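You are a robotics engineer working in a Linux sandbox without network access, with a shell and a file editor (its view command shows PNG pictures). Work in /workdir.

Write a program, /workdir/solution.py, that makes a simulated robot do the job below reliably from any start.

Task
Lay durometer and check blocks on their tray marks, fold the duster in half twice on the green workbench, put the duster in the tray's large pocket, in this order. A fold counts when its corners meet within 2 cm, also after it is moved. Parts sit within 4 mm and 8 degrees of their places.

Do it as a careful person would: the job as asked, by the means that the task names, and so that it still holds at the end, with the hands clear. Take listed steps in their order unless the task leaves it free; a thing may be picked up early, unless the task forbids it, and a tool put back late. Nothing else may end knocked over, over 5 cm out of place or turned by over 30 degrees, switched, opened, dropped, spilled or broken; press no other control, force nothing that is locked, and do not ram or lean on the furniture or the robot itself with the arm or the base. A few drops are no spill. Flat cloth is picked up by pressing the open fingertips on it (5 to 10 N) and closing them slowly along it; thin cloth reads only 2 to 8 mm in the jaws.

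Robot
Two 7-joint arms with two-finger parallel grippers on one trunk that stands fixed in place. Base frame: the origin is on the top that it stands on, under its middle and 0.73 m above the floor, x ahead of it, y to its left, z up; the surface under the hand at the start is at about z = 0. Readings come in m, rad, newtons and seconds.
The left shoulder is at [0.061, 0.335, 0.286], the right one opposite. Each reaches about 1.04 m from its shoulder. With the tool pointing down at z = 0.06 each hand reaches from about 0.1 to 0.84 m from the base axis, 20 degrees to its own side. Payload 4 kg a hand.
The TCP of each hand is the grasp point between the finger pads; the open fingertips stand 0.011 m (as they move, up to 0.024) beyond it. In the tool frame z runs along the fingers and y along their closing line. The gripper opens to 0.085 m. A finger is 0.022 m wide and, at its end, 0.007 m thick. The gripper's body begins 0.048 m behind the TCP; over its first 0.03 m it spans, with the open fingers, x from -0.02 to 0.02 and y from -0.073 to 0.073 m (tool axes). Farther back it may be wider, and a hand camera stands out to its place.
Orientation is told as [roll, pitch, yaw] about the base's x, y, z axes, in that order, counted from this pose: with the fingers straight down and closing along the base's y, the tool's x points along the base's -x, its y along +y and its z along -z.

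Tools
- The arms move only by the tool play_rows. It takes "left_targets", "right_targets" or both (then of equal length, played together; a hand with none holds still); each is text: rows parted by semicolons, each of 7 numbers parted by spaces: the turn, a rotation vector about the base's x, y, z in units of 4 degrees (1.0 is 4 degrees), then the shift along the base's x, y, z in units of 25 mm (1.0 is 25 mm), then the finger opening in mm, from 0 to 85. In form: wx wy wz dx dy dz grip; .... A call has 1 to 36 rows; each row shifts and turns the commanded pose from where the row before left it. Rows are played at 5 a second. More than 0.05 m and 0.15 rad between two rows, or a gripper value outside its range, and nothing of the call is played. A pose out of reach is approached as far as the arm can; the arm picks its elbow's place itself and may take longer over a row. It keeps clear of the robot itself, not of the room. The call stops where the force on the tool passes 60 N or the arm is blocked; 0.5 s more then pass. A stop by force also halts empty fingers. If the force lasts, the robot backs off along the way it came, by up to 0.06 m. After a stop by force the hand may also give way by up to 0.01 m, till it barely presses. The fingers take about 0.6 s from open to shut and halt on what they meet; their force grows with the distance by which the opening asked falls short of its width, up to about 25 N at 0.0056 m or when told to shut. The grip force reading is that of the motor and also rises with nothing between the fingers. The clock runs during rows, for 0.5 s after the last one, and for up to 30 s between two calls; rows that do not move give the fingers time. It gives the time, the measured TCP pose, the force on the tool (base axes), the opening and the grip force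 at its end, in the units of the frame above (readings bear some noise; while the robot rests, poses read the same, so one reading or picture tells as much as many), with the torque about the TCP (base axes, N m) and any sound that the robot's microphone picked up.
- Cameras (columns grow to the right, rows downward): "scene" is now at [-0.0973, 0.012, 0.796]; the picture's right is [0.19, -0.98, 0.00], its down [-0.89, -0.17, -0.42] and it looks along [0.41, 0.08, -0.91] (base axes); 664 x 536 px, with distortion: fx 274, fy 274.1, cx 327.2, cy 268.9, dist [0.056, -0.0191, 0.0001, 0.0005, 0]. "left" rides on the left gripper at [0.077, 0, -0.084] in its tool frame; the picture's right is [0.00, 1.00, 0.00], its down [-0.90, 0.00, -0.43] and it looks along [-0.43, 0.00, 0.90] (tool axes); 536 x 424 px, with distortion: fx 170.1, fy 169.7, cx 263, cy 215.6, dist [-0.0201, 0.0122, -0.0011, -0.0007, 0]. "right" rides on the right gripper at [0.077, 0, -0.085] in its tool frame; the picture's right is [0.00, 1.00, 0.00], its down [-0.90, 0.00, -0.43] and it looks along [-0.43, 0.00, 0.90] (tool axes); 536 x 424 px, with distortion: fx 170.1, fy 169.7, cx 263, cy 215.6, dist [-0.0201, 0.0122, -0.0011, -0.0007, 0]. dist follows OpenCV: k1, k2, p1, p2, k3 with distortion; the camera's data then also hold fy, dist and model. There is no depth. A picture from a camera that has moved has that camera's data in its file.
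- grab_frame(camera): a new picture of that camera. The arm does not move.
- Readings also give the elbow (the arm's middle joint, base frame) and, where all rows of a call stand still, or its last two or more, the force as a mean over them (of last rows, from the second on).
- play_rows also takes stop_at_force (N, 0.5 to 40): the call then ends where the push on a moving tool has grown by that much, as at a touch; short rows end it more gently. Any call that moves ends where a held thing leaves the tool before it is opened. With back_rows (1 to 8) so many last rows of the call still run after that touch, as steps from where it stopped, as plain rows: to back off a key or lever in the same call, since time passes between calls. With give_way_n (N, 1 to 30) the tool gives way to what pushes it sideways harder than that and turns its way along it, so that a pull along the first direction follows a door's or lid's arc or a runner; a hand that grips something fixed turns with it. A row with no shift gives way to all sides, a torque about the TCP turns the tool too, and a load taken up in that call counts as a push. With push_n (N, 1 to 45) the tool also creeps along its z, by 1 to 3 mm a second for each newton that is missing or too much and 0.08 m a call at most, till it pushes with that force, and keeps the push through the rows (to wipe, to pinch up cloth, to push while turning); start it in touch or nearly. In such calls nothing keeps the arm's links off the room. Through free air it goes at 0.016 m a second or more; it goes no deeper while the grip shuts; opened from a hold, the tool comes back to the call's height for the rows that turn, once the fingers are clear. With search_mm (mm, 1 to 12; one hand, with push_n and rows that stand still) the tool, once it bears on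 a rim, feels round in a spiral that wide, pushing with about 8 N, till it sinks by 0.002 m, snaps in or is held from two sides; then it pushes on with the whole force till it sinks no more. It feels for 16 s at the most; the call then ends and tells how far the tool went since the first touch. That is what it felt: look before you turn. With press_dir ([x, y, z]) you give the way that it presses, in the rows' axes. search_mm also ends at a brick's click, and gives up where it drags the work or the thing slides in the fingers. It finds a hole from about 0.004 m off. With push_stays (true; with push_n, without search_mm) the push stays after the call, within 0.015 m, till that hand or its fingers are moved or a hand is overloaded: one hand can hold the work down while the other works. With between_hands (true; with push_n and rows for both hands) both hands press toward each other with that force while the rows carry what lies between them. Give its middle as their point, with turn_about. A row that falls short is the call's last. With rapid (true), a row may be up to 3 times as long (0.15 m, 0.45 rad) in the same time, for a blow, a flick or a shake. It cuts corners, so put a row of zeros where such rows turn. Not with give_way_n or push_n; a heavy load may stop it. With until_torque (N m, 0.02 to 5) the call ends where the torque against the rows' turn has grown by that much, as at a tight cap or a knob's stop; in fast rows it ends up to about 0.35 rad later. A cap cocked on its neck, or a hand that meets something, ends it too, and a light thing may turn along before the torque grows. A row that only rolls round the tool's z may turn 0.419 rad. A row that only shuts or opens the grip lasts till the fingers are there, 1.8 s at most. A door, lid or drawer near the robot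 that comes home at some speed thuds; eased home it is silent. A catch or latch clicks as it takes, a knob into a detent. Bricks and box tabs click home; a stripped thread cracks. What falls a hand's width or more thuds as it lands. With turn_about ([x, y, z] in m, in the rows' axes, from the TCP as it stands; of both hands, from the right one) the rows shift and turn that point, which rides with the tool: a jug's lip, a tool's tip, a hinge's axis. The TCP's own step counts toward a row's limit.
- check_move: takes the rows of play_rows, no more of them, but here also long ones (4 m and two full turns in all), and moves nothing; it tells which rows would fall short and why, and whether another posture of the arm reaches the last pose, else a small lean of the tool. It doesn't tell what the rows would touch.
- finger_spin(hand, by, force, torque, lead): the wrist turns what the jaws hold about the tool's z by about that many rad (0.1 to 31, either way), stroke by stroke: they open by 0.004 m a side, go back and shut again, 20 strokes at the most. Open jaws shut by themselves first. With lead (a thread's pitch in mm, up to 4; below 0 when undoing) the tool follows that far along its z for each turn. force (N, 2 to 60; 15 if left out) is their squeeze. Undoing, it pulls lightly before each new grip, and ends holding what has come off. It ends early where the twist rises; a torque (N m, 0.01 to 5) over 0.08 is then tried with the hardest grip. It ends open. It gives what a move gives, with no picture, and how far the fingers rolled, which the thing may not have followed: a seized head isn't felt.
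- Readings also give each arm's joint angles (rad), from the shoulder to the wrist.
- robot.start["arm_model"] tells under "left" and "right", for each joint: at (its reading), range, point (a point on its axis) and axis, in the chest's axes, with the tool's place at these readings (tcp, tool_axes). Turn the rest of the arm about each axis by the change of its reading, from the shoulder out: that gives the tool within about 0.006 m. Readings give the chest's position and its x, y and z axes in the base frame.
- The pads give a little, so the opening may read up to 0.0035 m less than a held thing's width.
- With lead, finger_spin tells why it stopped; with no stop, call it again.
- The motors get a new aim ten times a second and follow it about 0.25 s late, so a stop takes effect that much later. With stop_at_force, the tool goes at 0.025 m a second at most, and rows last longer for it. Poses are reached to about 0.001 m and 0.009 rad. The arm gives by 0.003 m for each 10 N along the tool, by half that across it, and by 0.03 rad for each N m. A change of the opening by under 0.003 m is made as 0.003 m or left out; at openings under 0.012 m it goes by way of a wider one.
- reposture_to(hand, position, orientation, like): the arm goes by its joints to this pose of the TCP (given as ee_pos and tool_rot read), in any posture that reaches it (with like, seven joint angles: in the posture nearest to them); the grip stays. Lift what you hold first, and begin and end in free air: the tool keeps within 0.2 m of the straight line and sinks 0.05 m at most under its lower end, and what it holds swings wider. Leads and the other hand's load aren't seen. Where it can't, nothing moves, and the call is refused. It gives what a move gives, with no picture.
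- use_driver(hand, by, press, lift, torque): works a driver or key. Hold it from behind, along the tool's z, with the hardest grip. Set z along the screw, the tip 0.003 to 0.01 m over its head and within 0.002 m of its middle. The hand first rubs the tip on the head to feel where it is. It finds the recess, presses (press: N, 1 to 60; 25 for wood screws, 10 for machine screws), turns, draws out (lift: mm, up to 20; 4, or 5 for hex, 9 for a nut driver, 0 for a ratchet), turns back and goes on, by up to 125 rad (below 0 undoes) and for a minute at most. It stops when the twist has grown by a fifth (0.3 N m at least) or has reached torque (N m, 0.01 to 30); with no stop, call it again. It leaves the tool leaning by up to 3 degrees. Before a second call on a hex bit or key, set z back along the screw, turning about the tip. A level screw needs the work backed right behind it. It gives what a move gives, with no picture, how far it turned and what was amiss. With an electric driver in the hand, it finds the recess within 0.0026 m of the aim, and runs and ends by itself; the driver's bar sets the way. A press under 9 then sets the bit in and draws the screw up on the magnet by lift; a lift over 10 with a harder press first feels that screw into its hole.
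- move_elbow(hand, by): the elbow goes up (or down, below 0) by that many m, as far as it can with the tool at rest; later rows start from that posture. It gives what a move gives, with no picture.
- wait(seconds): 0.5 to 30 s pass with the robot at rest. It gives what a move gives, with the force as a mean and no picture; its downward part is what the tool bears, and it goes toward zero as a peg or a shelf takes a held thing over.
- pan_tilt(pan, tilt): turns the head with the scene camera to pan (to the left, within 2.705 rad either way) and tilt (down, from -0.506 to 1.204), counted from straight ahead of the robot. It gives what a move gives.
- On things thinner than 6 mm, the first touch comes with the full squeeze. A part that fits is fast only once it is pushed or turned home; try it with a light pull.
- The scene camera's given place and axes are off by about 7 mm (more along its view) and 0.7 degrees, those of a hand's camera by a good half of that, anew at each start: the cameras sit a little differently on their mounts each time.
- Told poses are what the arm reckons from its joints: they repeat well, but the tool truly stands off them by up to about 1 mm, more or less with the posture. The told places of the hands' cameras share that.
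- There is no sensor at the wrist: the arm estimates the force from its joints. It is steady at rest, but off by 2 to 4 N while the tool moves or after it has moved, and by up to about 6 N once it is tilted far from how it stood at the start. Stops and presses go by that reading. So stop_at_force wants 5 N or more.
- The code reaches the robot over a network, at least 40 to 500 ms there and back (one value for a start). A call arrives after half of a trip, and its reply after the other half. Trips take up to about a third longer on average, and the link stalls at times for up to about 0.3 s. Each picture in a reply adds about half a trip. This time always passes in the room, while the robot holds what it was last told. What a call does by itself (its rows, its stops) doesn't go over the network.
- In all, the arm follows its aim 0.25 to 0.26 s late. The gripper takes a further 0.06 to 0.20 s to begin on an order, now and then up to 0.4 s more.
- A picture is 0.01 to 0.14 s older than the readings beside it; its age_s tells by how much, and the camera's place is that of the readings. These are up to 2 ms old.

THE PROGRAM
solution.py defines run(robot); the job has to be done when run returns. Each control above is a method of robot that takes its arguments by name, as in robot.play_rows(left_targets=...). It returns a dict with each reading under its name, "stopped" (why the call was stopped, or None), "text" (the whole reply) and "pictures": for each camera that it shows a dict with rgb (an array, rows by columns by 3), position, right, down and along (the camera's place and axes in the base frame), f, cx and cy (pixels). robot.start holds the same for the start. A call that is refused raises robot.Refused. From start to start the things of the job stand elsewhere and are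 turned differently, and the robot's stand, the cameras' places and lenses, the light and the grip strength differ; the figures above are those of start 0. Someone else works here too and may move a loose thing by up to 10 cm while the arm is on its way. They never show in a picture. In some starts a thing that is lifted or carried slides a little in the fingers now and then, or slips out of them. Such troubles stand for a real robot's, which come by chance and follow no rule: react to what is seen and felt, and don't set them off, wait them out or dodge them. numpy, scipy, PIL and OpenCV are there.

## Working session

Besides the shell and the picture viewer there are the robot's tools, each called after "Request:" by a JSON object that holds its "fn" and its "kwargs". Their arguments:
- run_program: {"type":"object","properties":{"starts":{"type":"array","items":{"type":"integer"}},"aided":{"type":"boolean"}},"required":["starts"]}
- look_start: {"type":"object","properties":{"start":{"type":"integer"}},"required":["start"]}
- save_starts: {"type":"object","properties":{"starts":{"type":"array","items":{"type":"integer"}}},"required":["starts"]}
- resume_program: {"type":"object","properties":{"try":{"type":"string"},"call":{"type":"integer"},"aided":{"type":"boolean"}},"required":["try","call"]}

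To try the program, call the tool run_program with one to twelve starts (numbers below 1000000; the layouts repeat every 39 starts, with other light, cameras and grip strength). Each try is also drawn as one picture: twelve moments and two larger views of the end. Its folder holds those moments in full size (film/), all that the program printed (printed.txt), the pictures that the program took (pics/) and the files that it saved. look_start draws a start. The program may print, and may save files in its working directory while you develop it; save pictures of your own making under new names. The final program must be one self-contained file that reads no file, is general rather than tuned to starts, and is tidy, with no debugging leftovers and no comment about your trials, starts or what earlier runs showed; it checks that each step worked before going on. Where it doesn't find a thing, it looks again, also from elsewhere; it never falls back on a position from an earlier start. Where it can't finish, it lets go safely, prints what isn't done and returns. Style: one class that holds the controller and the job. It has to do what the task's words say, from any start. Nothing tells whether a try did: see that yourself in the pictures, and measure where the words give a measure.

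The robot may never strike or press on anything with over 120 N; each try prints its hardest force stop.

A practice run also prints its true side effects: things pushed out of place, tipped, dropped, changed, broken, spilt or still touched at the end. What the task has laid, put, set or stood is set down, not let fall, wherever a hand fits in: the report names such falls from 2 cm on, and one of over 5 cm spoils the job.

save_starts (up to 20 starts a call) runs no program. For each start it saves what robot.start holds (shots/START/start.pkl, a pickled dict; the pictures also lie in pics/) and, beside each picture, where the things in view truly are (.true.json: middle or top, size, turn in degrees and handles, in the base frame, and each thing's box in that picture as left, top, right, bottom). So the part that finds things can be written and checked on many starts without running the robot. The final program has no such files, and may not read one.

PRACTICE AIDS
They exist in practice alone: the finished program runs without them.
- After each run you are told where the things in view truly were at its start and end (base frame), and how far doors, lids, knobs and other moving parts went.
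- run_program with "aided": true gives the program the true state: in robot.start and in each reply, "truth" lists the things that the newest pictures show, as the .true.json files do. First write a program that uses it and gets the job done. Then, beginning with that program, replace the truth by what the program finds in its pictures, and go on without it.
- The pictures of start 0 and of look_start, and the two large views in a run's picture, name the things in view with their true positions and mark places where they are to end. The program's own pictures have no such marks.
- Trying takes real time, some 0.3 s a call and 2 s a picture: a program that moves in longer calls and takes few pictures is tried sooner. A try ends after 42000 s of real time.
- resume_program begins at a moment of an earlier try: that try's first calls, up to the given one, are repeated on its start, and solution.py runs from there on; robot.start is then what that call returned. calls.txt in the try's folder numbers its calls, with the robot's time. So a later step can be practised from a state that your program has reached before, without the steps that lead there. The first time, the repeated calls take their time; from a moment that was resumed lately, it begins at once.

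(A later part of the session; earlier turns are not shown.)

```bash
cd /workdir; cat src/e_parts.py
```

```text
    def survey(self):
        """Finds the bench, the tray, the duster and, roughly, the parts."""
        views = {camera: self.view(camera, picture, self.gains[camera]) for camera, picture in self.robot.start["pictures"].items()}
        view = views.pop("scene")
        self.find_bench(view)
        self.find_far_edge(views.values())
        self.find_marks(view)
        self.find_heap(view)
        for name in SHAPES:
            for point in self.candidates(view, name)[:1]:
                self.places[name] = Place(point, 0.0, 0.0)

    def views(self, hand, points):
        """Pictures of the bench, from the head and then from the hand above each of the points."""
        yield self.look("scene")
        for point in points:
            yield self.look_at(hand, point, 0.24, ahead=0.03)
            yield self.look("scene")

    def find_marks(self, view):
        if not self.find_tray(view):
            points = [SHOULDER["left"][:2] + 0.4 * towards(angle) for angle in (-0.2, -0.8, 0.3)]
            if not any(self.find_tray(view) for view in self.views("left", points)):
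                raise Setback("the tray was not found")

    # ----------------------------------------------------------------- parts

    def search(self, name):
        """Finds a part and measures it from close by."""
        points = [SHOULDER["right"][:2] + r * towards(angle) for r, angle in
                  ((0.25, -0.6), (0.4, 0.0), (0.3, 0.9), (0.58, 0.8), (0.42, -0.5))]
        tried = []
        for view in self.views("right", points):
            self.find_heap(view)
            for point in self.candidates(view, name)[:2]:
                earlier = sum(distance(point, other) < 0.03 for other in tried)
                if earlier < 3:
                    tried.append(point)
                    hand = self.nearest_hand(point)
                    yaw = self.easy_yaw(hand, point) + 1.2 * (-1) ** earlier if earlier else None
                    place = self.measure(hand, name, Place(point, 0.0, self.support(point)), yaw)
                    if place:
                        return place
        raise Setback("it was not found")

    def nearest_hand(self, point):
        return "left" if self.radius("left", point) < 0.6 else "right"

    def support(self, point):
        return POCKET_FLOOR if outside(point, self.tray_outline()) < 0 else 0.0

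    def measure(self, hand, name, place, yaw=None):
        """The part's place as seen from right above it, followed if it has moved."""
        for _ in range(3):
            self.sight = self.look_at(hand, place.point, place.base + 0.085, yaw)
            seen = self.part(self.sight, name, place.point, place.base)
            if seen is None or outside(seen.point, self.bench) > 0:
                return None
            settled, place = distance(seen.point, place.point) < 0.025, seen
            self.places[name] = place
            if settled:
                return place
        return None

    def grasp_pose(self, name, place, grasp):
        """Where the TCP is when the fingers hold the part."""
        shape = SHAPES[name]
        tilt = grasp.pitch * normal(towards(grasp.yaw))
        height = (shape.grip_height if grasp.final else 0.004) + 0.011 * abs(math.sin(grasp.pitch))
        middle = at(place.point + shape.grip_along * towards(place.angle), place.base + height + 0.005)
        return middle - attitude(grasp.yaw, tilt)[:, 2] * (tip_depth(1000 * shape.width) - 0.005), tilt

    def grasps(self, name, place):
        """The ways to take the part, best first. A final one lets the left hand lay it on its mark."""
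        shape = SHAPES[name]
        plan = plan_view(self.sight, place.point, 0.06, place.base + 0.015, 0.001)
        things = coloured(plan, "orange", *(BLOCKS if name == "durometer" else ("teal", *set(BLOCKS) - {name})))
        middle, options = place.point + shape.grip_along * towards(place.angle), []
        for hand in HANDS:
            for quarter in range(0, 4, 2 if name == "durometer" else 1):
                yaw = self.yaw_for(hand, middle, place.angle + quarter * PI / 2, 2 * PI)
                local = np.abs((plan.grid - middle) @ frame(yaw).T)
                crowded = things[(local[..., 0] < 0.014) & (np.abs(local[..., 1] - shape.width / 2 - 0.011) < 0.008)].mean()
                axis = normal(towards(yaw))
                tilt = max((self.lean(hand, at(middle, z), axis) for z in (0.03, 0.09)), key=np.linalg.norm)
                pitch = tilt @ axis
                final = hand == "left" and pitch == 0 and quarter % 2 == 0
                cost = 2 * abs(pitch) + (0.4 * quarter if final else 1.0) + 6 * crowded
                cost += 100 * self.strain(hand, at(middle, 0.03), tilt) + 0.05 * abs(yaw - self.pose(hand)[3])
                cost += 3 * max(0.0, abs(yaw - self.easy_yaw(hand, middle)) - 2.2)
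                cost += 3 * (distance(middle, SHOULDER[HANDS[hand == "left"]]) < 0.22)
                options.append((cost, Grasp(hand, yaw, pitch, final)))
        return [grasp for _, grasp in sorted(options)]

    def pick(self, name, place, choice):
        """Takes the part and lifts it a little."""
        for _ in range(3):
            grasp = self.grasps(name, place)[choice]
            hand, before = grasp.hand, place
            place = self.measure(hand, name, place, grasp.yaw)
            if place is None:
                raise Setback("it was lost from sight")
            change = wrap(place.angle - before.angle)
            if distance(place.point, before.point) < 0.012 and abs(change) < 0.2:
                break
        else:
            raise Setback("it does not lie still")
        grasp = grasp._replace(yaw=grasp.yaw + change)
        shape = SHAPES[name]
        goal, tilt = self.grasp_pose(name, place, grasp)
        if not self.move({hand: [way(goal + 0.05 * UP, grasp.yaw, 1000 * shape.width + 16, tilt), way(goal + 0.024 * UP, tilt=tilt)]}):
            raise Setback("the hand does not get to it")
        if not self.move({hand: way(goal, tilt=tilt)}, stop_at_force=12):
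            raise Setback("the fingers met something")
        self.move({hand: way(grip=0)})
        pose = self.pose(hand)
        offset = np.array([(place.point - pose[:2]) @ towards(pose[3]), place.base - pose[2]])
        hold = Hold(hand, name, grasp.pitch, offset, wrap(round((place.angle - grasp.yaw) / (PI / 2)) * PI / 2))
        self.check_hold(hold)
        self.hold = hold
        self.move({hand: way(pose[:3] + 0.03 * UP, tilt=tilt)}, step=0.02)
        self.check_hold(hold)
        return hold, grasp.final

    def holds(self, hold):
        return abs(self.width(hold.hand) - SHAPES[hold.name].width) < 0.004

    def check_hold(self, hold):
        if not self.holds(hold):
            raise Setback("it is not in the fingers")

    def held_at(self, hold, point, base, yaw):
        """The waypoint that brings the held part's underside to this point and height."""
        return way(at(point - hold.offset[0] * towards(yaw), base - hold.offset[1]), yaw, None, hold.pitch * normal(towards(yaw)))

    def route(self, hand, start, goal, margin):
        """The corners of a short way that does not lead over the duster, and the way's cost."""
        vias = np.stack(np.meshgrid(np.arange(0.14, 0.6, 0.03), np.arange(-0.5, 0.5, 0.03)), -1).reshape(-1, 2)
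        vias = np.vstack([(start + goal) / 2, vias[outside(vias, self.bench) < -0.04]])
        parts = np.linspace(0, 1, 12)[:, None, None]
        points = np.concatenate([start + parts * (vias - start), vias + parts * (goal - vias)])
        radii = self.radius(hand, points)
        inner, outer = min(0.28, *self.radius(hand, [start, goal])), max(0.66, *self.radius(hand, [start, goal]))
        barred = (radii < inner - 0.005) | (radii > outer + 0.005) | (distance(points, POSTS[0]) < 0.16)
        over = np.clip(margin - outside(points, self.heap), 0, None).max(0) if self.heap is not None else 0 * vias[:, 0]
        costs = distance(start, vias) + distance(vias, goal) + 10 * barred.any(0) + 10 * np.minimum(over, 0.06)
        best = np.argmin(costs)
        return vias[best], over[best] > 0.01, costs[best]

    def carry(self, hold, goal, yaw):
        """Carries the held part low over the bench."""
        hand, now = hold.hand, self.pose(hold.hand)
        start = now[:2] + hold.offset[0] * towards(now[3])
        via, over_heap, _ = self.route(hand, start, goal, SHAPES[hold.name].radius + 0.015)
        share = distance(start, via) / max(distance(start, via) + distance(via, goal), 1e-6)
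        middle = self.easy_yaw(hand, via) + (1 - share) * self.twist(hand) + share * (yaw - self.easy_yaw(hand, goal))
        stations = [(start, now[3])] + self.line(hand, start, via, now[3], middle) + self.line(hand, via, goal, middle, yaw)
        path = []
        for point, turn in stations[:-1]:
            position, _, _, tilt = self.held_at(hold, point, 0.085 if over_heap else CARRY, turn)
            path.append(way(position, turn, None, tilt if self.strain(hand, position, tilt) == 0 else None))
        arrived = self.move({hand: path + [self.held_at(hold, goal, CARRY, yaw)]}, step=0.04, hold=1)
        self.check_hold(hold)
        if not arrived:
            raise Setback("the hand did not get there")

    def free_spot(self, hold, for_hand):
        """A clear spot on the bench that both hands reach, and the yaw to set the part down with."""
        size, start = SHAPES[hold.name].radius, self.position(hold.hand)[:2]
        spots = np.stack(np.meshgrid(np.arange(0.16, 0.56, 0.03), np.arange(-0.33, 0.4, 0.03)), -1).reshape(-1, 2)
        room = [outside(spots, self.tray_outline()) - 0.03, -outside(spots, self.bench) - 0.025]
        room += [distance(spots, post) - 0.15 for post in POSTS]
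        room += [distance(spots, place.point) - SHAPES[name].radius - 0.025 for name, place in self.places.items() if name != hold.name]
        room += [outside(spots, self.heap) - 0.025] if self.heap is not None else []
        costs = 30 * np.clip(size - np.min(room, axis=0), 0, None) + distance(spots, start)
        for hand, reach in ((hold.hand, 0.63), (for_hand, 0.58)):
            costs += 20 * np.clip(np.abs(self.radius(hand, spots) - (reach + 0.3) / 2) - (reach - 0.3) / 2, 0, None)
        spot = min(spots[np.argsort(costs)[:25]], key=lambda spot: costs[distance(spots, spot).argmin()]
                   + self.route(hold.hand, start, spot, size + 0.015)[2] - distance(spot, start)
                   + self.route(for_hand, spot, self.in_tray(MARKS[hold.name]), size + 0.015)[2])

        def bother(yaw):
            position, _, _, tilt = self.held_at(hold, spot, 0.02, yaw)
            awkward = abs(wrap(yaw + hold.turn - self.easy_yaw(for_hand, spot)))
            return abs(yaw - self.pose(hold.hand)[3]) + 5 * max(0.0, awkward - 1.6) + 200 * self.strain(hold.hand, position, tilt)

        return spot, min(self.easy_yaw(hold.hand, spot) + np.linspace(-2.2, 2.2, 45), key=bother)

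    def lower(self, hold, point, base, yaw):
        """Lowers the held part until it bears on something, and tells at what height that was."""
        self.move({hold.hand: self.held_at(hold, point, base + 0.014, yaw)}, hold=1)
        self.check_hold(hold)
        self.move({hold.hand: self.held_at(hold, point, base - 0.002, yaw)}, stop_at_force=8, step=0.003)
        return self.position(hold.hand)[2] + hold.offset[1]

    def let_go(self, hand):
        pose, self.hold = self.pose(hand), None
        opening = min(85.0, max(20.0, 1000 * self.width(hand) + 11))
        self.move({hand: [way(grip=opening), way(pose[:3] + 0.05 * UP, tilt=pose[4:])]}, step=0.03)

    def hand_over(self, hold):
        """Sets the part down where the left hand can take it."""
        spot, yaw = self.free_spot(hold, "left")
        self.carry(hold, spot, yaw)
        self.lower(hold, spot, 0.0, yaw)
        self.let_go(hold.hand)
        self.places[hold.name] = Place(spot, yaw + hold.turn, 0.0)

    def insert(self, hold, feel):
        """Lays the held part into the recess of its mark."""
        hand, name = hold.hand, hold.name
        for _ in range(3):
            point = self.in_tray(MARKS[name])
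            yaw = self.yaw_for(hand, point, self.tray.angle - hold.turn, 2 * PI)
            self.carry(hold, point + (CAMERA_OFFSET + hold.offset[0]) * towards(yaw), yaw)
            view = self.look(hand)
            mark = self.mark(view, name, point)
            if mark is None:
                self.find_marks(self.look("scene"))
                continue
            self.note_mark(name, mark)
            if distance(mark.point, point) < 0.02:
                break
        else:
            raise Setback("its mark was not found")
        yaw += wrap(mark.angle - hold.turn - yaw)
        self.move({hand: self.held_at(hold, mark.point, CARRY, yaw)})
        base = self.lower(hold, mark.point, RECESS_FLOOR, yaw)
        if base > RECESS_FLOOR + 0.004 and feel:
            self.move({hand: way()}, push_n=10, search_mm=5)
            base = self.position(hand)[2] + hold.offset[1]
        if base > RECESS_FLOOR + 0.004:
            raise Setback("it does not go into its recess")
        self.let_go(hand)
        self.places[name] = mark

    def seated(self, name):
        """Whether the part lies on the floor of its recess."""
        mark = self.places[name]
        yaw = self.yaw_for("left", mark.point, mark.angle)
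        place = self.measure("left", name, mark, yaw)
        return place is not None and distance(place.point, mark.point) < 0.003 and abs(wrap(place.angle - mark.angle)) < 0.1

    def lay(self, name):
        """Takes one part to its mark."""
        place, insertions, mishaps = None, 0, 0
        for _ in range(12):
            try:
                place = place or self.search(name)
                handy = name == BLOCKS[-1] or name in BLOCKS and 0.3 < self.radius("right", place.point) < 0.56
                if handy and "right" not in self.calibrated and mishaps < 2:
                    self.calibrate("right", place.point, place.base + BLOCK.height)
                hold, final = self.pick(name, place, mishaps // 2 % 3)
                if not final:
                    self.hand_over(hold)
                    place, mishaps = self.places[name], 0
                    continue
                insertions += 1
                self.insert(hold, feel=insertions > 1)
                if self.seated(name):
                    return
                raise Setback("it does not sit in its recess")
            except Setback as setback:
                print("%s: %s" % (name, setback))
                mishaps += self.hold is None
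                place = self.places[name] if self.recover() else None
        raise Setback("the %s is not on its mark" % name)

    def recover(self):
        """Frees the fingers. True if they held a part, which now stands on the bench."""
        hold = self.hold
        if hold and self.holds(hold):
            try:
                self.hand_over(hold)
                return True
            except Setback:
                pose = self.pose(hold.hand)
                if self.holds(hold):
                    self.move({hold.hand: way(at(pose, -hold.offset[1]), tilt=pose[4:])}, stop_at_force=8)
        for hand in HANDS:
            if self.position(hand)[2] < 0.07 or self.grip[hand] == 0:
                self.let_go(hand)
        return False

    def lay_parts(self):
        for _ in range(3):
            self.calibrate("left", self.in_tray(MARKS["red"]), RECESS_FLOOR)
            if "left" in self.calibrated:
                break
            self.find_marks(self.look("left"))
        self.find_tray(self.look("left"))
        for name in SHAPES:
            self.lay(name)
```

```bash
cd /workdir; cat src/f_cloth.py src/g_unfold.py
```

```text
    # ----------------------------------------------------- seeing the duster

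    def outline(self, view, near, reach, step):
        """The points along the duster's edge on the bench, in order."""
        plan = plan_view(view, near, reach, 0.001, step)
        tray = np.vstack([self.tray_outline(), along_ray(view, self.tray_outline(), RIM, 0.0)])
        cloth = (plan.rgb[..., 1] < 0.78 * plan.rgb[..., 0]) & (plan.rgb[..., 0] > 0.12) & plan.seen
        cloth &= (outside(plan.grid, tray) > 4 * step) & (outside(plan.grid, self.bench) < 0.1)
        for patch in patches(plan, opened(plan, cloth, step), 0.001):
            if coloured(plan, "orange")[patch].mean() > 0.5:
                return contour(plan, patch)
        raise Setback("it is not in sight")

    def whole_outline(self):
        return self.outline(self.look("scene"), (0.35, self.bench[:, 1].mean()), (0.36, 0.62), 0.003)

    def sheet(self, near, height=0.29):
        """The duster as the right hand sees it from above."""
        for _ in range(3):
            edge = self.outline(self.look_at("right", near, height, PI, 0.057), near, 0.32, 0.0015)
            middle = (edge.min(0) + edge.max(0)) / 2
            if distance(middle, near) < 0.04:
                break
            near = middle
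        return sheet_of(edge)

    def locate(self):
        self.travel(self.parking(*HANDS))
        return self.sheet(self.whole_outline().mean(0))

    def corner_yaw(self, hand, corner):
        return self.yaw_for(hand, corner.tip, heading(corner.inward) + (PI if hand == "right" else -PI) / 2, 2 * PI)

    def examine(self, guesses):
        """Looks at a corner from right above it with each of the hands."""
        corners = {}
        for _ in range(3):
            self.travel({hand: self.viewpoint(hand, guess.tip, 0.1, self.corner_yaw(hand, guess)) for hand, guess in guesses.items()})
            for hand, guess in guesses.items():
                corner = corner_of(self.outline(self.look(hand), guess.tip, 0.15, 0.001), guess.tip, guess.inward)
                if corner is None:
                    raise Setback("its corner is not where it was expected")
                corners[hand] = corner if corner.inward @ guess.inward > 0.85 else corner._replace(inward=guess.inward)
            guesses = {hand: corners[hand] for hand, guess in guesses.items() if distance(corners[hand].tip, guess.tip) > 0.035}
            if not guesses:
                return corners
        raise Setback("it does not lie still")

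    # --------------------------------------------------- fingers on the cloth

    def jaws(self, hand, pinch, opening, height):
        """The waypoint with the fingertips at this height and the inner finger on its anchor. Open jaws stay level."""
        tilt = self.lean(hand, at(pinch.anchor + pinch.outward * pinch.opening / 4000, 0.02), normal(towards(pinch.yaw)) if pinch.opening else None)
        axes = attitude(pinch.yaw, tilt)
        tips = at(pinch.anchor + pinch.outward * opening / 2000, height + np.abs(axes[2, :2]) @ FINGERTIP)
        return way(tips - axes[:, 2] * tip_depth(opening), pinch.yaw, opening, tilt)

    def press(self, pinches, above, start=None):
        """Sets the fingertips on the cloth, and tells the heights to aim at for a steady pressure."""
        self.move({hand: [self.jaws(hand, pinch, pinch.opening if start is None else start, height) for height in (above, min(above, 0.01), -0.001)]
                   for hand, pinch in pinches.items()}, step=[0.045, 0.03, 0.006], hold=1)
        if self.state["stopped"] or any(distance(self.position(hand), self.aim[hand]) > 0.008 for hand in pinches):
            raise Setback("the fingers did not get onto it")
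        return {hand: self.position(hand)[2] - self.aim[hand][2] - 0.004 for hand in pinches}

    def gather(self, pinches, heights):
        """Closes the pressing fingers, so that a pleat rises between them."""
        self.move({hand: [self.jaws(hand, pinch, opening, heights[hand]) for opening in np.linspace(pinch.opening, 14, 8)]
                   + [self.jaws(hand, pinch, 0, heights[hand] + 0.001)] for hand, pinch in pinches.items()}, pressing=True, hold=2)

    def has_cloth(self, hand):
        return self.grip[hand] == 0 and self.width(hand) > 0.0007

    def check_cloth(self, *hands):
        if not all(self.has_cloth(hand) for hand in hands):
            raise Setback("it is not in the fingers")

    def take_corners(self, guesses):
        """Pinches a corner with each of the hands, and does it again farther in where the hold is thin."""
        for more in (0.0, 0.008):
            pinches = {hand: Pinch(corner.tip + (FOOT + more + NIP / 1000) * corner.inward, -corner.inward, self.corner_yaw(hand, corner), NIP)
                       for hand, corner in self.examine(guesses).items()}
            self.gather(pinches, self.press(pinches, 0.04))
            thin = {hand: pinch for hand, pinch in pinches.items() if self.width(hand) < 0.0013}
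            if more or not thin:
                break
            self.spread(thin)
            guesses = {hand: guesses[hand] for hand in thin}
        self.check_cloth(*pinches)

    def spread(self, pinches):
        """Opens the fingers while they press on the cloth, which smooths the pleat between them, and lifts them."""
        heights = self.press(pinches, 0.002, 0.0)
        count = round(max(pinch.opening for pinch in pinches.values()) / 6)
        self.move({hand: [self.jaws(hand, pinch, opening, heights[hand]) for opening in np.linspace(14, pinch.opening, count)]
                   for hand, pinch in pinches.items()}, pressing=True, hold=2)
        for _ in range(2):
            if self.move({hand: [self.jaws(hand, pinch, pinch.opening, height) for height in (0.012, 0.06)] for hand, pinch in pinches.items()}):
                break

    def unhand(self, *hands, opening=22.0):
        """Opens the fingers where they are and lifts them off."""
        poses = {hand: self.pose(hand) for hand in hands}
        self.move({hand: [way(grip=opening)] + [way(pose[:3] + rise * UP, tilt=pose[4:]) for rise in (0.003, 0.015, 0.07)]
                   for hand, pose in poses.items()}, step=0.03)

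    def fingertips(self, hand):
        pose = self.pose(hand)
        return pose[:3] + attitude(pose[3], pose[4:])[:, 2] * tip_depth(1000 * self.width(hand))

    def held(self, points, height, yaws=None):
        """Waypoints for hands that hold the cloth, with the fingertips over these points."""
        goals = {}
        for hand, point in points.items():
            tilt = self.lean(hand, at(point, height + tip_depth(0)))
            goals[hand] = way(at(point, height) - attitude(0.0, tilt)[:, 2] * tip_depth(0), yaws and yaws[hand], None, tilt)
        return goals

    def convey(self, *stations, step=0.035, hold=0):
        """Takes the cloth through the stations, and checks that it is still held."""
        self.move({hand: [station[hand] for station in stations] for hand in stations[0]}, step=step, hold=hold)
        if self.state["stopped"]:
            raise Setback("the hands were stopped")
        self.check_cloth(*stations[0])

    def abreast(self, x, y, span):
        return {"left": np.array([x, y + span / 2]), "right": np.array([x, y - span / 2])}

    def span(self):
        return distance(self.fingertips("left"), self.fingertips("right"))

    def tauten(self, most):
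        """Draws the hands apart until the cloth between them is taut, and tells at what distance it just hangs slack."""
        apart = at(unit((self.position("left") - self.position("right"))[:2]), 0.0) * (most - self.span()) / 2
        self.move({hand: way(self.position(hand) + sense * apart, tilt=self.pose(hand)[4:]) for hand, sense in zip(HANDS, (1, -1))},
                  step=0.0025, stop_at_force=6)
        self.check_cloth(*HANDS)
        return self.span() - 0.006

    def hang(self, y, span, height, yaws=None):
        """Lifts the duster clear of the bench, with the hands side by side."""
        self.convey(self.held({hand: self.fingertips(hand)[:2] for hand in HANDS}, 0.06), self.held(self.abreast(0.42, y, span), height, yaws))

    def over_edge(self, y, span, length):
        """Stations that draw the hanging duster in over the bench's far edge, so that no corner tucks itself under."""
        return [self.held(self.abreast(self.far_edge + ahead, y, span), height)
                for ahead, height in ((0.05, length + 0.05), (0.05, 0.8 * length - 0.01), (-0.07, 0.55 * length))]

    def put_down(self):
        """Lays whatever the hands still hold of the duster on the bench, and frees them."""
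        holders = [hand for hand in HANDS if self.has_cloth(hand)]
        idle = [hand for hand in HANDS if hand not in holders]
        if idle:
            self.unhand(*idle, opening=50.0)
            self.travel(self.parking(*idle))
        if holders:
            points = self.abreast(0.32, self.workplace(), min(self.span() - 0.02, 0.24) if len(holders) == 2 else 0.0)
            points = {hand: points[hand] for hand in holders}
            height = max(self.fingertips(hand)[2] for hand in holders)
            stations = [self.held({hand: point + (ahead, 0.0) for hand, point in points.items()}, z) for ahead, z in ((0.08, max(height, 0.1)), (0.0, 0.02))]
            self.move({hand: [station[hand] for station in stations] for hand in holders}, step=0.035)
            self.unhand(*holders, opening=50.0)

    # ------------------------------------------------------------- unfolding

    def tray_side(self):
        return self.tray_outline()[:, 1].min()

    def workplace(self):
        """The line beside the tray along which the duster is spread and folded."""
        return min(self.tray_side() - 0.205, -0.03)

    def bother(self, hand, spot):
        """How hard it is for the hand to pinch here; from 1 on it can't."""
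        return (30 * self.strain(hand, at(spot, 0.02), LEVEL) + (distance(spot, POSTS[0]) < 0.16) + (spot[0] > self.far_edge - 0.035)
                + (outside(spot, self.tray_outline()) < 0.045))

    def trail(self, edge, liking):
        """The right hand lifts the heap by the point of its edge that is liked best and drags it out. Gives the corner that trails."""
        inwards = np.array([unit(edge.mean(0) - point) for point in edge])
        spots = edge + 0.025 * inwards
        best = np.argmax([like - self.bother("right", spot) for like, spot in zip(liking, spots)])
        pinches = {"right": Pinch(spots[best], LEVEL, self.yaw_for("right", spots[best], heading(inwards[best]) + PI / 2), NIP)}
        self.travel({"right": self.jaws("right", pinches["right"], NIP, 0.1), **self.parking("left")})
        self.gather(pinches, self.press(pinches, 0.07))
        start = np.array([0.36, min(self.tray_side() + 0.02, 0.12)])
        end = np.array([0.36, max(start[1] - 0.5, -0.42)])
        yaw = {"right": self.yaw_for("right", start, PI, 2 * PI)}
        self.convey(self.held({"right": spots[best]}, 0.12), self.held({"right": start}, 0.46, yaw), hold=3)
        self.convey(self.held({"right": (start + end) / 2}, 0.25), self.held({"right": end}, 0.02))
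        edge = self.whole_outline()
        tip = edge[distance(edge, end).argmax()]
        return Corner(tip, unit(end - tip), 0.0, 0.0)

    def draw_out(self, edge):
        """Drags the heap out, if need be again by a point near its end, until it is long enough for two hands."""
        liking = distance(edge, edge.mean(0))
        for _ in range(3):
            end = self.trail(edge, liking)
            if distance(end.tip, self.fingertips("right")) > 0.255:
                return end
            self.unhand("right", opening=50.0)
            edge = self.sheet(end.tip + 0.1 * end.inward, 0.22).edge
            liking = -np.abs(distance(edge, end.tip) - 0.075)
        raise Setback("it does not draw out")

    def drape(self, end):
        """The left hand takes the trailing corner too, and both lay the duster out. Gives the corner that trails then."""
        self.take_corners({"left": end})
        left = np.array([min(self.far_edge - 0.3, 0.25), min(self.tray_side() - 0.07, 0.06)])
        self.hang(left[1] - 0.15, self.span() - 0.01, 0.34)
        span = self.tauten(0.43) - 0.004
        lag = min(0.31 - left[0], span / 2)
        line = unit((lag, -math.sqrt(span ** 2 - lag ** 2)))
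        self.convey(*self.over_edge(left[1] - span / 2, span, 0.26), self.held({"left": left, "right": left + span * line}, 0.02))
        self.unhand("right", opening=40.0)
        near = left + 0.18 * (line + normal(line))
        self.travel({"right": self.viewpoint("right", near, 0.22, PI, 0.057)})
        edge = self.outline(self.look("right"), near, 0.3, 0.0015)
        return Corner(edge[(edge @ normal(line) - (distance(edge, left) > SIDE - 0.01)).argmax()], -normal(line), 0.0, 0.0)

    def lay_flat(self, span=None):
        """The hands hold two corners of a side. They hang the duster up and lay it down towards the robot."""
        y, near = self.workplace(), min(self.far_edge - 0.32, 0.25)

        def yaws(turn):
            return {hand: self.yaw_for(hand, (0.35, y), sense * turn * PI, 2 * PI) for hand, sense in zip(HANDS, (1, -1))}

        self.hang(y, span or 0.2, 0.35, yaws(HANG_TURN))
        span = span or self.tauten(0.256)
        self.convey(*self.over_edge(y, span, SIDE - 0.035), self.held(self.abreast(near + 0.06, y, span), 0.04, yaws(0.25)),
                    self.held(self.abreast(near, y, span), 0.015))
        self.unhand(*HANDS, opening=30.0)
        return self.sheet(np.array([near + SIDE / 2 - 0.035, y]))

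    def best_side(self, edge):
        """The two corners by which the duster is best taken next, if any show."""
        options = []
        for first, second, length in straight_sides(edge):
            corners = dict(zip(HANDS, (first, second) if normal(second.tip - first.tip) @ first.inward < 0 else (second, first)))
            cost = 10 * second.blunt + 3 * (SIDE - length)
            for hand, corner in corners.items():
                twist = abs(self.corner_yaw(hand, corner) - self.easy_yaw(hand, corner.tip))
                cost += self.bother(hand, corner.tip + 0.04 * corner.inward) + 0.1 * twist + (twist > 2.2)
            options.append((cost + 2 * (corners["left"].tip[1] < corners["right"].tip[1]), corners))
        cost, corners = min(options, key=lambda option: option[0], default=(np.inf, None))
        return corners if cost < 1.4 else None

    def wipe(self, corner, middle):
        """Unrolls a turned-up corner: one hand strokes it outwards while the other holds the duster down."""
        hand, other = HANDS if corner.tip[1] > middle[1] else HANDS[::-1]
        spot = middle + 0.05 * corner.inward + (0.0, 0.05 if other == "left" else -0.05)
        pin = Pinch(spot, LEVEL, self.yaw_for(other, spot, PI, 2 * PI), 40.0)
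        stroke = Pinch(corner.tip + 0.115 * corner.inward, LEVEL, self.yaw_for(hand, corner.tip, heading(corner.inward) + PI / 2), 0.0)
        self.travel({hand: self.jaws(hand, stroke, 0.0, 0.07), other: self.jaws(other, pin, pin.opening, 0.07)})
        heights = self.press({hand: stroke, other: pin}, 0.04)
        path = [self.jaws(hand, stroke._replace(anchor=corner.tip + inside * corner.inward), 0.0, heights[hand] + lift)
                for inside, lift in ((0.115, WIPE), (0.075, WIPE), (0.035, WIPE), (-0.005, WIPE), (-0.025, 0.06))]
        self.move({hand: path, other: [self.jaws(other, pin, pin.opening, heights[other] - 0.002)]}, step=0.015, pressing=True)
        self.move({other: self.jaws(other, pin, pin.opening, 0.06)}, step=0.03)

    def smooth(self, sheet):
        """Wipes the blunt corners of a duster that is nearly spread."""
        wiped = []
        for _ in range(2):
            short = 2 * sheet.half[0] < SIDE - 0.015
            blunt = [k for k, corner in enumerate(sheet.corners) if k not in wiped and (corner.blunt > 0.011 or short and k in (1, 2))]
            if not blunt or share(sheet.edge) < 0.75:
                break
            for k in blunt:
                self.wipe(sheet.corners[k], sheet.middle)
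            sheet, wiped = self.sheet(sheet.middle), wiped + blunt
        return sheet

    def spread_out(self):
        """Gets the duster to lie flat and square, with four pointed corners."""
        sheet, turns = None, 0
        for attempt in range(12):
            try:
                sheet = self.smooth(sheet or self.locate())
                if (np.abs(2 * sheet.half - SIDE).max() < 0.015 and abs(sheet.angle) < 0.3
                        and max(corner.blunt for corner in sheet.corners) < 0.013 + 0.001 * attempt):
                    return sheet
                corners = self.best_side(sheet.edge) if share(sheet.edge) > 0.42 + 0.15 * min(turns, 3) else None
                if corners:
                    self.take_corners(corners)
                    sheet, turns = self.lay_flat(min(self.span() - 0.003, 0.25) if self.span() > 0.24 else None), turns + 1
                else:
                    self.take_corners({"right": self.drape(self.draw_out(sheet.edge))})
                    sheet, turns = self.lay_flat(), 0
            except Setback as setback:
                print("duster: %s" % setback)
                self.put_down()
                sheet = None
        raise Setback("the duster is not spread out")
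```

```bash
cd /workdir; cat src/h_fold.py; cat dev/u2.py; cat dev/hooks.py; cat dev/trace.py; cat dev/mk.sh; cat dev/cl.sh; cat dev/mock.py
```

```text
    # --------------------------------------------------------------- folding

    def lopsided(self, hand, inward):
        """By how much the duster is longer on the one side of the hand than on the other, to the left of this direction."""
        tips = self.fingertips(hand)[:2]
        local = (self.outline(self.look(hand), tips, 0.22, 0.001) - tips) @ frame(heading(inward)).T
        ends = local[(local[:, 0] > 0.015) & (local[:, 0] < 0.06), 1]
        if len(ends) < 40:
            raise Setback("it is not under the hand")
        return np.percentile(ends, 85) + np.percentile(ends, 15)

    def take_middle(self, pinches, thinnest):
        """Pinches both ends of a line, such that the duster is equally long on either side of it."""
        line = unit(pinches["right"].anchor - pinches["left"].anchor)
        inwards, biases = {"left": line, "right": -line}, dict.fromkeys(HANDS, 0.0)
        for _ in range(4):
            self.move({hand: self.jaws(hand, pinch, PLEAT, 0.06) for hand, pinch in pinches.items()}, hold=1)
            for hand, pinch in pinches.items():
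                shift = self.lopsided(hand, inwards[hand]) / 2 + biases[hand]
                pinches[hand] = pinch._replace(anchor=pinch.anchor + shift * normal(inwards[hand]))
            heights = self.press(pinches, 0.03)
            for hands in (["right"], ["left"]) if thinnest > 0.002 else [HANDS]:
                self.gather({hand: pinches[hand] for hand in hands}, heights)
            offsets = {hand: self.lopsided(hand, inwards[hand]) for hand in HANDS}
            if all(thinnest < self.width(hand) < 0.014 and abs(offsets[hand]) < 0.013 for hand in HANDS):
                return
            biases = {hand: np.clip(biases[hand] + offsets[hand] / 6, -0.008, 0.008) for hand in HANDS}
            self.spread(pinches)
        raise Setback("it was not pinched along its middle")

    def fold_once(self, sheet):
        """Lifts the duster along its middle so that it doubles, and lays it down towards the robot."""
        across = normal(towards(sheet.angle))
        spots = {hand: sheet.middle + sense * (sheet.half[1] - 0.016) * across for hand, sense in zip(HANDS, (1, -1))}
        turns = {"left": PI / 2, "right": -PI / 2}
        pinches = {hand: Pinch(spots[hand], LEVEL, self.yaw_for(hand, spots[hand], sheet.angle + turns[hand], 2 * PI), PLEAT) for hand in HANDS}
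        self.travel({hand: self.jaws(hand, pinch, PLEAT, 0.06) for hand, pinch in pinches.items()})
        self.take_middle(pinches, 0.0013)
        y, span, crease = self.workplace(), self.span() - 0.002, min(self.far_edge - 0.21, 0.31)
        self.hang(y, span, 0.19, {hand: pinch.yaw - sheet.angle for hand, pinch in pinches.items()})
        self.convey(*self.over_edge(y, span, 0.135), self.held(self.abreast(crease + 0.05, y, span), RELEASE))
        self.lay_over({hand: np.array([-1.0, 0.0]) for hand in HANDS})
        return self.sheet(np.array([crease + SIDE / 4, y]), 0.2)

    def lay_over(self, forwards):
        """Lets go of the pleats, and tips them over with the trailing finger."""
        tips = {hand: self.fingertips(hand)[:2] for hand in forwards}
        height = min(self.fingertips(hand)[2] for hand in forwards)
        yaws = {hand: self.pose(hand)[3] for hand in forwards}
        self.move({hand: [self.jaws(hand, Pinch(tips[hand] + ahead * forward, LEVEL, yaws[hand], 0.0), 30.0, z)
                          for ahead, z in ((0.0, height), (0.035, height - 0.004), (0.055, height - 0.018), (0.055, 0.07))]
                   for hand, forward in forwards.items()}, step=0.015)

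    def fold_again(self, strip):
        """Lifts the strip along its middle so that it doubles, and lays it down towards the tray."""
        along = towards(strip.angle)
        spots = {"left": strip.middle + along * (strip.half[0] - 0.14), "right": strip.middle + along * (strip.half[0] - 0.025)}
        pinches = {hand: Pinch(spots[hand], LEVEL, self.yaw_for(hand, spots[hand], strip.angle + turn, 2 * PI), PLEAT)
                   for hand, turn in zip(HANDS, (0.0, PI))}
        self.travel({hand: self.jaws(hand, pinch._replace(anchor=pinch.anchor + 0.06 * sense * normal(along)), PLEAT, 0.08)
                     for (hand, pinch), sense in zip(pinches.items(), (1, -1))})
        self.take_middle(pinches, 0.003)
        spots = {hand: self.fingertips(hand)[:2] + 0.001 * along * (hand == "left") for hand in HANDS}

        def station(shift, height):
            return self.held({hand: spot + shift * normal(along) for hand, spot in spots.items()}, height)

        self.convey(station(0.0, 0.05), station(-0.03, 0.12), station(-0.08, 0.17), step=0.03, hold=2)
        self.convey(station(-0.08, 0.15), station(-0.04, 0.12), station(0.09, 0.025), station(0.11, 0.008), step=0.025)
        self.unhand(*HANDS, opening=30.0)
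        return self.sheet(strip.middle + 0.035 * normal(along), 0.15)

    def stow(self, packet):
        """Takes the folded duster by its last crease and draws it over the tray's rim into the pocket."""
        across = normal(towards(packet.angle))
        crease = packet.middle + across * packet.half[1]
        pinch = Pinch(crease - 0.012 * across, LEVEL, self.yaw_for("left", crease, packet.angle + PI, 2 * PI), 44.0)
        self.travel({"left": self.jaws("left", pinch, pinch.opening, 0.08), **self.parking("right")})
        self.move({"left": [self.jaws("left", pinch, opening, height) for opening, height in ((44.0, 0.04), (44.0, 0.005), (0.0, 0.005))]}, step=0.02, hold=2)
        self.check_cloth("left")
        pocket, rim_side = self.in_tray(POCKET), self.tray_side()
        yaw = {"left": self.yaw_for("left", pocket, PI, 2 * PI)}
        self.convey(self.held({"left": pinch.anchor + 0.01 * across}, 0.03), self.held({"left": (pocket[0], rim_side - 0.01)}, 0.07, yaw),
                    self.held({"left": pocket}, 0.06), self.held({"left": pocket + (0.0, 0.07)}, POCKET_FLOOR + 0.012), step=0.025)
        self.unhand("left", opening=30.0)
_unhand = Job.unhand
def unhand(j, *h, **k):
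    peek(j, h[0], 'before unhand'); _unhand(j, *h, **k)
Job.unhand = unhand
_over = Job.lay_over
def lay_over(j, *a):
    peek(j, 'left', 'before over'); _over(j, *a)
Job.lay_over = lay_over
def folds(j):
    j.stow(j.fold_again(j.fold_once(j.spread_out())))
    j.look_at('left', j.in_tray(POCKET), 0.15); peek(j, 'left', 'END')
def everything(j):
    k = int(abs(j.robot.start['left_ee_pos'][0]) * 1e4 + abs(j.robot.start['right_ee_pos'][1]) * 1e4)
    j.survey()
    if not PARTS: j.mounts.update({h: np.array(v) for h, v in MOUNTS[k].items()})
    j.lay_parts() if PARTS else clear_parts(j)
    log('PARTS DONE', variant(k)); limit(j, LIMIT)
    try: return folds(j)
    except Setback as e: log('SETBACK', e); j.put_down()
def run(robot): guarded(Job(robot), everything)
def clear_parts(j):
    "dev only: moves the parts aside by their true places"
    T = [t for t in j.robot.start.get('truth', []) if t['name'] in ('check block', 'dial durometer')]
    T = list({tuple(np.round(t['centre'][:2], 2)): t for t in T}.values())
    T = [t for t in T if t['centre'][1] > j.workplace() - 0.40]
    j.travel(j.parking('left'))
    for k, t in enumerate(T):
        name = 'durometer' if t['name'][0] == 'd' else 'red'; p = np.array(t['centre'][:2]); a = math.radians(t['yaw'])
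        yaw = j.yaw_for('right', p, a, PI if name == 'durometer' else PI / 2)
        tilt = j.lean('right', at(p, 0.03)); axes = attitude(yaw, tilt)
        g = at(p, 0.008) - axes[:, 2] * 0.02
        j.travel({'right': way(g + 0.07 * UP, yaw, 60, tilt)})
        j.move({'right': [way(g, tilt=tilt), way(grip=0), way(), way()]})
        out = np.array([0.16 + 0.07 * k, min(j.workplace() - 0.52, -0.62)])
        j.move({'right': [way(g + 0.06 * UP, tilt=tilt), way(at(out, 0.06), j.easy_yaw('right', out) + j.twist('right')), way(at(out, 0.035)), way(grip=60), way(), way(at(out, .11))]}, step=0.049)
MOUNTS = {6221: {'left': [-0.0021, 0.0028, 0.0048, 0.0019, 0.0025, 0.0017], 'right': [0.0015, -0.0025, 0.0029, -0.0019, -0.002, -0.0008]}, 7113: {'left': [0.0023, -0.0021, 0.0041, 0.0051, 0.0018, -0.0022], 'right': [0.0003, 0.0012, -0.0035, -0.0014, -0.0069, 0.0031]}, 6975: {'left': [-0.0056, 0.005, 0.0049, 0.007, -0.0032, 0.0061], 'right': [0.0035, -0.0009, -0.0006, -0.0003, -0.0031, 0.0044]}, 8983: {'left': [-0.0003, 0.0002, -0.0035, 0.0022, -0.006, 0.0058], 'right': [0.0032, 0.0001, -0.0026, 0.0018, -0.0034, 0.0013]}, 7383: {'left': [0.0, 0.0022, 0.0034, 0.0032, -0.0026, -0.0006], 'right': [0.0006, 0.0018, -0.0013, -0.0005, 0.0008, 0.0006]}, 5458: {'left': [0.0015, 0.0035, -0.0023, -0.0037, 0.0045, -0.0017], 'right': [0.0001, 0.0007, -0.0033, 0.0011, -0.0015, 0.0008]}, 8931: {'left': [-0.0002, 0.0008, 0.0008, -0.0065, 0.001, -0.0007], 'right': [0.0015, 0.0006, 0.0022, 0.0023, -0.0077, 0.0057]}, 9849: {'left': [0.0023, -0.0046, 0.0018, -0.0114, -0.0007, 0.0005], 'right': [0.0011, 0.0007, -0.0042, -0.0006, -0.0016, -0.0]}, 10459: {'left': [-0.0033, -0.0016, 0.0027, 0.0015, 0.0033, 0.0038]}, 7514: {'left': [-0.0014, 0.0022, -0.0046, 0.001, -0.0004, 0.0016], 'right': [0.0007, 0.0001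, 0.0075, 0.0007, 0.0042, -0.0008]}, 10234: {'left': [0.0001, -0.0025, -0.006, -0.0064, -0.0056, 0.0064], 'right': [0.0007, 0.0, 0.0012, 0.0022, -0.0005, 0.0018]}, 7441: {'left': [-0.0023, 0.0007, 0.0092, 0.0036, 0.0039, 0.0003], 'right': [-0.0011, 0.002, 0.0037, 0.0036, 0.0007, 0.0013]}}


# ---- dev hooks
import pickle, time
_LOG = open('log.txt', 'w'); _T0 = time.time(); _N = [0]
def log(*a): print(*a, file=_LOG, flush=True)
def mm(a): return '(' + ' '.join('%d' % round(1000 * v) for v in a) + ')'
def truth(j, name): return [t for t in j.state.get('truth', []) if t['name'] == name]
def snap(j, cam, tag='', quiet=False):
    r = j.robot.grab_frame(camera=cam); j.state.update(r)
    pickle.dump(dict(j.state), open('snap_%03d_%s_%s.pkl' % (_N[0], cam, tag), 'wb')); _N[0] += 1
    d = truth(j, 'duster')
    if d:
        if not quiet: log('snap', _N[0] - 1, tag, ' '.join(mm(c) for c in d[0]['own_corners']), d[0]['lies_open'])
        return np.array(d[0]['own_corners'])
def show(j, tag, h): log(tag, 't', j.state['t'], h, mm(j.position(h)), 'F', j.state[h + '_contact_force'], 'w', j.width(h), j.state[h + '_grasp_force'])
_move = Job.move
def move(j, paths, **kw):
    ok = _move(j, paths, **kw)
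    if not ok and 'stop_at_force' not in kw:
        log('  SHORT t', j.state['t'], j.state['stopped'], [l for l in j.state['text'].split('\n') if 'short' in l or 'reach' in l][:2])
        for h in paths: log('   ', h, 'miss', (j.pose(h) - j.aim[h]).round(3), 'aim', j.aim[h].round(3), j.state[h + '_joint angles'])
    return ok
Job.move = move
import traceback, functools
def near_truth(j, name, point):
    T = [t for t in j.state.get('truth', []) if t['name'] == ('dial durometer' if name == 'durometer' else 'check block')]
    return min(T, key=lambda t: distance(t['centre'], point)) if T else None
_look = Job.look
def look(j, camera):
    r = j.robot.grab_frame(camera=camera); j.state['truth'] = r.get('truth', []); _N[0] += 1
    v = j.view(camera, r['pictures'][camera], j.gains[camera])
    pickle.dump(dict(picture=r['pictures'][camera], camera=camera, gain=j.gains[camera], mount=j.mounts[camera].copy(), truth=r.get('truth', []), state={k: v for k, v in j.state.items() if k not in ('pictures', 'arm_model')}), open('look_%03d.pkl' % _N[0], 'wb'))
    return v
Job.look = look
def fmt(x):
    if isinstance(x, Place): return 'P(%.1f %.1f a%.1f z%.0f)' % (1000 * x.point[0], 1000 * x.point[1], math.degrees(x.angle), 1000 * x.base)
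    if isinstance(x, Corner): return 'C(%.0f %.0f in%.0f a%.0f b%.0f)' % (*(1000 * x.tip), math.degrees(heading(x.inward)), math.degrees(x.angle), 1000 * x.blunt)
    if isinstance(x, Pinch): return 'Pi(%.0f %.0f y%.2f w%.0f)' % (*(1000 * x.anchor), x.yaw, x.opening)
    if isinstance(x, Sheet): return 'S(%s %s a%.0f b%s E%.2f)' % (mm(x.middle), mm(2 * x.half), math.degrees(x.angle), mm([c.blunt for c in x.corners]), share(x.edge))
    if isinstance(x, dict): return '{' + ' '.join(k[0] + ':' + fmt(v) for k, v in x.items()) + '}'
    if isinstance(x, np.ndarray) and x.size > 8: return 'E%.2f' % share(x) if x.ndim == 2 and x.shape[1] == 2 else '..'
    if isinstance(x, Hold): return 'H(%s %s %.2f %.1f)' % (x.hand[0], x.name[0], x.pitch, x.turn)
    if isinstance(x, View): return 'view%d' % _N[0]
    if isinstance(x, np.ndarray): return str(x.round(3).tolist())
    if isinstance(x, (float, np.floating)): return '%.4f' % x
    if isinstance(x, (tuple, list)): return '[' + ' '.join(fmt(y) for y in x) + ']'
    return str(x)
def trace(name, after=None):
    f = getattr(Job, name)
    @functools.wraps(f)
    def g(j, *a, **k):
        try: r = f(j, *a, **k)
        except Setback as e: log('%.0f' % j.state['t'], name, fmt(a), 'SETBACK', e); raise
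        log('%.0f' % j.state['t'], name, fmt(a), '->', fmt(r), after(j, a, r) if after else '')
        return r
    setattr(Job, name, g)
def cmp_truth(j, a, r):
    t = r and near_truth(j, a[1], r.point)
    return 'err %s yaw %.1f z %s tilt %s' % ((1000 * (r.point - t['centre'][:2])).round(1), math.degrees(wrap(r.angle - math.radians(t['yaw']))), t['centre'][2], t['tilt']) if t else ''
def held(j, a, r):
    t = near_truth(j, a[1], j.position('left')); p = j.pose('left')
    return 'held rel %s z %.4f yaw %.1f tilt %s' % ((1000 * frame(p[3]) @ (t['centre'][:2] - p[:2])).round(1), t['centre'][2] - p[2], t['yaw'] - math.degrees(wrap(p[3])), t['tilt']) if t else ''
trace('part', cmp_truth); trace('mark', held); trace('calibrate', lambda j, a, r: str(j.mounts[a[0]].round(4)))
trace('pick', lambda j, a, r: 'w %s' % j.width(r[0].hand)); trace('lower', lambda j, a, r: 'touch' if j.state['stopped'] else ''); trace('seated'); trace('lay');

def cloth(j, a=None, r=None):
    d = truth(j, 'duster')
    return 'view%d ' % _N[0] + (' '.join(mm(c) for c in d[0]['own_corners']) + ' open %s top %s' % (d[0]['lies_open'], d[0]['top_z']) if d else '')
def hands(j, a=None, r=None): return ' '.join('%s%s w%.1f F%s' % (h[0], mm(j.position(h)), 1000 * j.width(h), np.round(j.state[h + '_contact_force']).astype(int).tolist()) for h in HANDS)
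trace('gather', hands); trace('spread', hands); trace('tauten', hands)
trace('whole_outline', cloth)
_raise = Job.raise_elbow
def raise_elbow(j, h):
    q = list(j.state[h + '_joint angles']); t = j.state['t']; _raise(j, h)
    if t != j.state['t']: log('reposture', h, q, j.state[h + '_joint angles'], j.state['t'] - t)
Job.raise_elbow = raise_elbow
def guarded(j, f):
    try: f(j)
    except Exception: log(traceback.format_exc()); print(traceback.format_exc()[-200:])
    log('done', j.state['t'], time.time() - _T0)

def gapstr(j):
    d = truth(j, 'duster')
    if not d: return ''
    C = np.array(d[0]['own_corners']); D = [(np.linalg.norm(C[a] - C[b]), a, b) for a in range(4) for b in range(a)]
    return ' gaps ' + ' '.join('%d%d%s' % (a, b, mm(C[a] - C[b])) for n, a, b in D if n < 0.08) + ' max %d' % (1000 * max([n for n, a, b in D if n < 0.08] or [0]))
trace('sheet', lambda j, a, r: cloth(j) + gapstr(j)); trace('examine', cloth); trace('lopsided', lambda j, a, r: cloth(j))
for n in ('trail', 'drape', 'best_side', 'wipe', 'spread_out', 'fold_once', 'fold_again', 'stow', 'put_down'): trace(n)
def peek(j, camera, tag):
    j.look(camera); log('%.0f' % j.state['t'], 'peek', tag, cloth(j), gapstr(j), hands(j))
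class Enough(Exception): pass
def limit(j, seconds):
    end = j.state['t'] + seconds; play = j.play
    def limited(rows, **k):
        if j.state['t'] > end: raise Enough()
        return play(rows, **k)
    j.play = limited
#!/bin/bash
# mk.sh exp "extra line"
cd /workdir; (cat src/[a-y]_*.py dev/hooks.py dev/trace.py dev/$1.py; echo "$2") > solution.py; python3 -m py_compile solution.py; rm -rf __pycache__
#!/bin/bash
# cl.sh run start... : cloth part of the log, compact
r=$1; shift
for s in "$@"; do echo "== $s"; sed -n '/PARTS DONE/,$p' /workdir/runs/${r}_start$s/log.txt | grep -v '^  File\|^    [a-z~^]\|^Traceback\|^     \|peek before\|^$\|reposture\|Enough\|whole_outline\|put_down' | sed -E -e 's/ -> None//; s/\[\{[^]]*Pi\([^]]*\]//; s/\[S\([^]]*\]//; s/ F\[[^]]*\]//g; s/(examine|sheet|trail|drape) \[.*\] -> /\1 /; s/ open [0-9.]*//; s/l\(4[12][0-9] 4[34][0-9] 2[12][0-9]\) w[0-9.]*//; s/lopsided \[([lr])[^>]*> /lop \1 /; s/^([0-9]+ lop [^v]*view[0-9]+).*/\1/; s/^([0-9]+ (spread_out|fold_once|fold_again)) +->.*/\1/' | grep -v "${X:-zzz}" | cut -c1-${W:-200}; done
from lib import *
os.chdir('/tmp')
exec(compile(''.join(open('/workdir/dev/%s.py'%n).read() for n in ('hooks','trace','u2')),'dev','exec'),globals())
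Job.look=lambda j,c: None
def poly(P):
    P=np.array(P,float); return np.vstack([np.linspace(a,b,max(2,int(distance(a,b)/0.0015)),endpoint=False) for a,b in zip(P,np.roll(P,-1,0))])
class Mock(Job):
    def setup(j,xc,yc):
        j.P={h:Job(j.robot).pose(h) for h in HANDS}; j.far_edge=xc+.34; j.bench=rectangle(np.array([xc,yc]),np.array([.34,.55]),0); j.tray=Place(np.array([xc+.14,yc+.262]),PI/2,0)
        j.shape=poly(rectangle(np.array([xc+.12,yc-.1]),.09,.3)); j.rep={}; j.stage=''; j.state['stopped']=None; j.w=.0019; j.rows=0; j.taut=.26
    def pose(j,h): return j.P[h].copy()
    def position(j,h): return j.P[h][:3].copy()
    def width(j,h): return max(j.w,j.grip[h]/1000)
    def raise_elbow(j,h): pass
    def look(j,c): return None
    def outline(j,*a): return j.shape
    def play(j,rows,**o):
        n=len(next(iter(rows.values()))); j.rows+=n+3
        for h,R in rows.items():
            R=np.array(R); assert np.linalg.norm(R[:,3:6],axis=1).max()<=2 and np.linalg.norm(R[:,:3],axis=1).max()*4<=8.59,(j.stage,R)
            j.P[h]=j.aim[h].copy(); p=j.P[h]; r=j.rep.setdefault(j.stage,{}).setdefault(h[0],[0,0,0,9])
            r[:]=max(r[0],np.linalg.norm(p[4:])),max(r[1],j.strain(h,p[:3],p[4:])),max(r[2],abs(j.twist(h))),r[3]
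        return True
    def held(j,points,height,yaws=None):
        g=Job.held(j,points,height,yaws)
        for h,(p,y,_,t) in g.items():
            r=j.rep.setdefault(j.stage,{}).setdefault(h[0],[0,0,0,9])
            r[:]=max(r[0],np.linalg.norm(t)),max(r[1],j.strain(h,p,t)),max(r[2],abs((j.P[h][3] if y is None else y)-j.easy_yaw(h,p))),r[3]
        return g
    def tauten(j,most): return Job.tauten(j,min(most,j.taut))
def script(j):
    j.stage='trail'; e=j.locate(); p=np.array([.36,max(min(j.tray_side()+.02,.12)-.5,-.42)])
    j.shape=poly([p,p+(.1,.17),p+(0,.30),p+(-.1,.17)]); j.taut=.33
    end=j.draw_out(e.edge)
    oe=j.over_edge
    def over(y,span,length):
        j.shape=nxt(y,span); return oe(y,span,length)
    j.over_edge=over
    nxt=lambda y,span: poly([(.22,y+.2),(.48,y+.02),(.28,y-.2)])
    j.stage='drape'; c=j.drape(end); j.take_corners({'right':c})
    near=min(j.far_edge-.32,.25)
    nxt=lambda y,span: poly(rectangle(np.array([near+.13,y]),np.array([.165,.165]),.02))
    j.stage='flat'; s=j.lay_flat(); side=j.best_side(s.edge); print('   side',side and {k:v.tip.round(3) for k,v in side.items()})
    j.stage='again'; j.take_corners(side); s=j.lay_flat(.25)
    j.stage='wipe'
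    for c in s.corners: j.wipe(c,s.middle)
    j.stage='f1'; j.lopsided=lambda *a: 0.0; crease=min(j.far_edge-.21,.31)
    nxt=lambda y,span: poly(rectangle(np.array([crease+.0825,y]),np.array([.0825,.165]),.02))
    s=j.fold_once(s); j.w=.004
    j.stage='f2'; j.fold_again(s); j.shape=poly(rectangle(s.middle+(0,.035),.08,.02))
    j.stage='stow'; j.stow(j.sheet(s.middle,.15)); j.stage='end'; j.put_down(); j.grip['left']=0; j.put_down(); j.grip={h:0 for h in HANDS}; j.put_down()
if __name__=='__main__':
  for xc,yc in [(.17,.133),(.27,.133),(.27,-.117),(.17,-.117),(.22,-.167)]:
    d,T=start(0); j=Mock(Fake(d)); j.setup(xc,yc); script(j)
    print(xc,yc,'t',j.rows/5)
    print('   ',' | '.join(k+' '+' '.join('%s:%.2f%s/%.1f'%(h,r[0],'!%.3f'%r[1] if r[1]>.002 else '',r[2]) for h,r in v.items()) for k,v in j.rep.items()))
```

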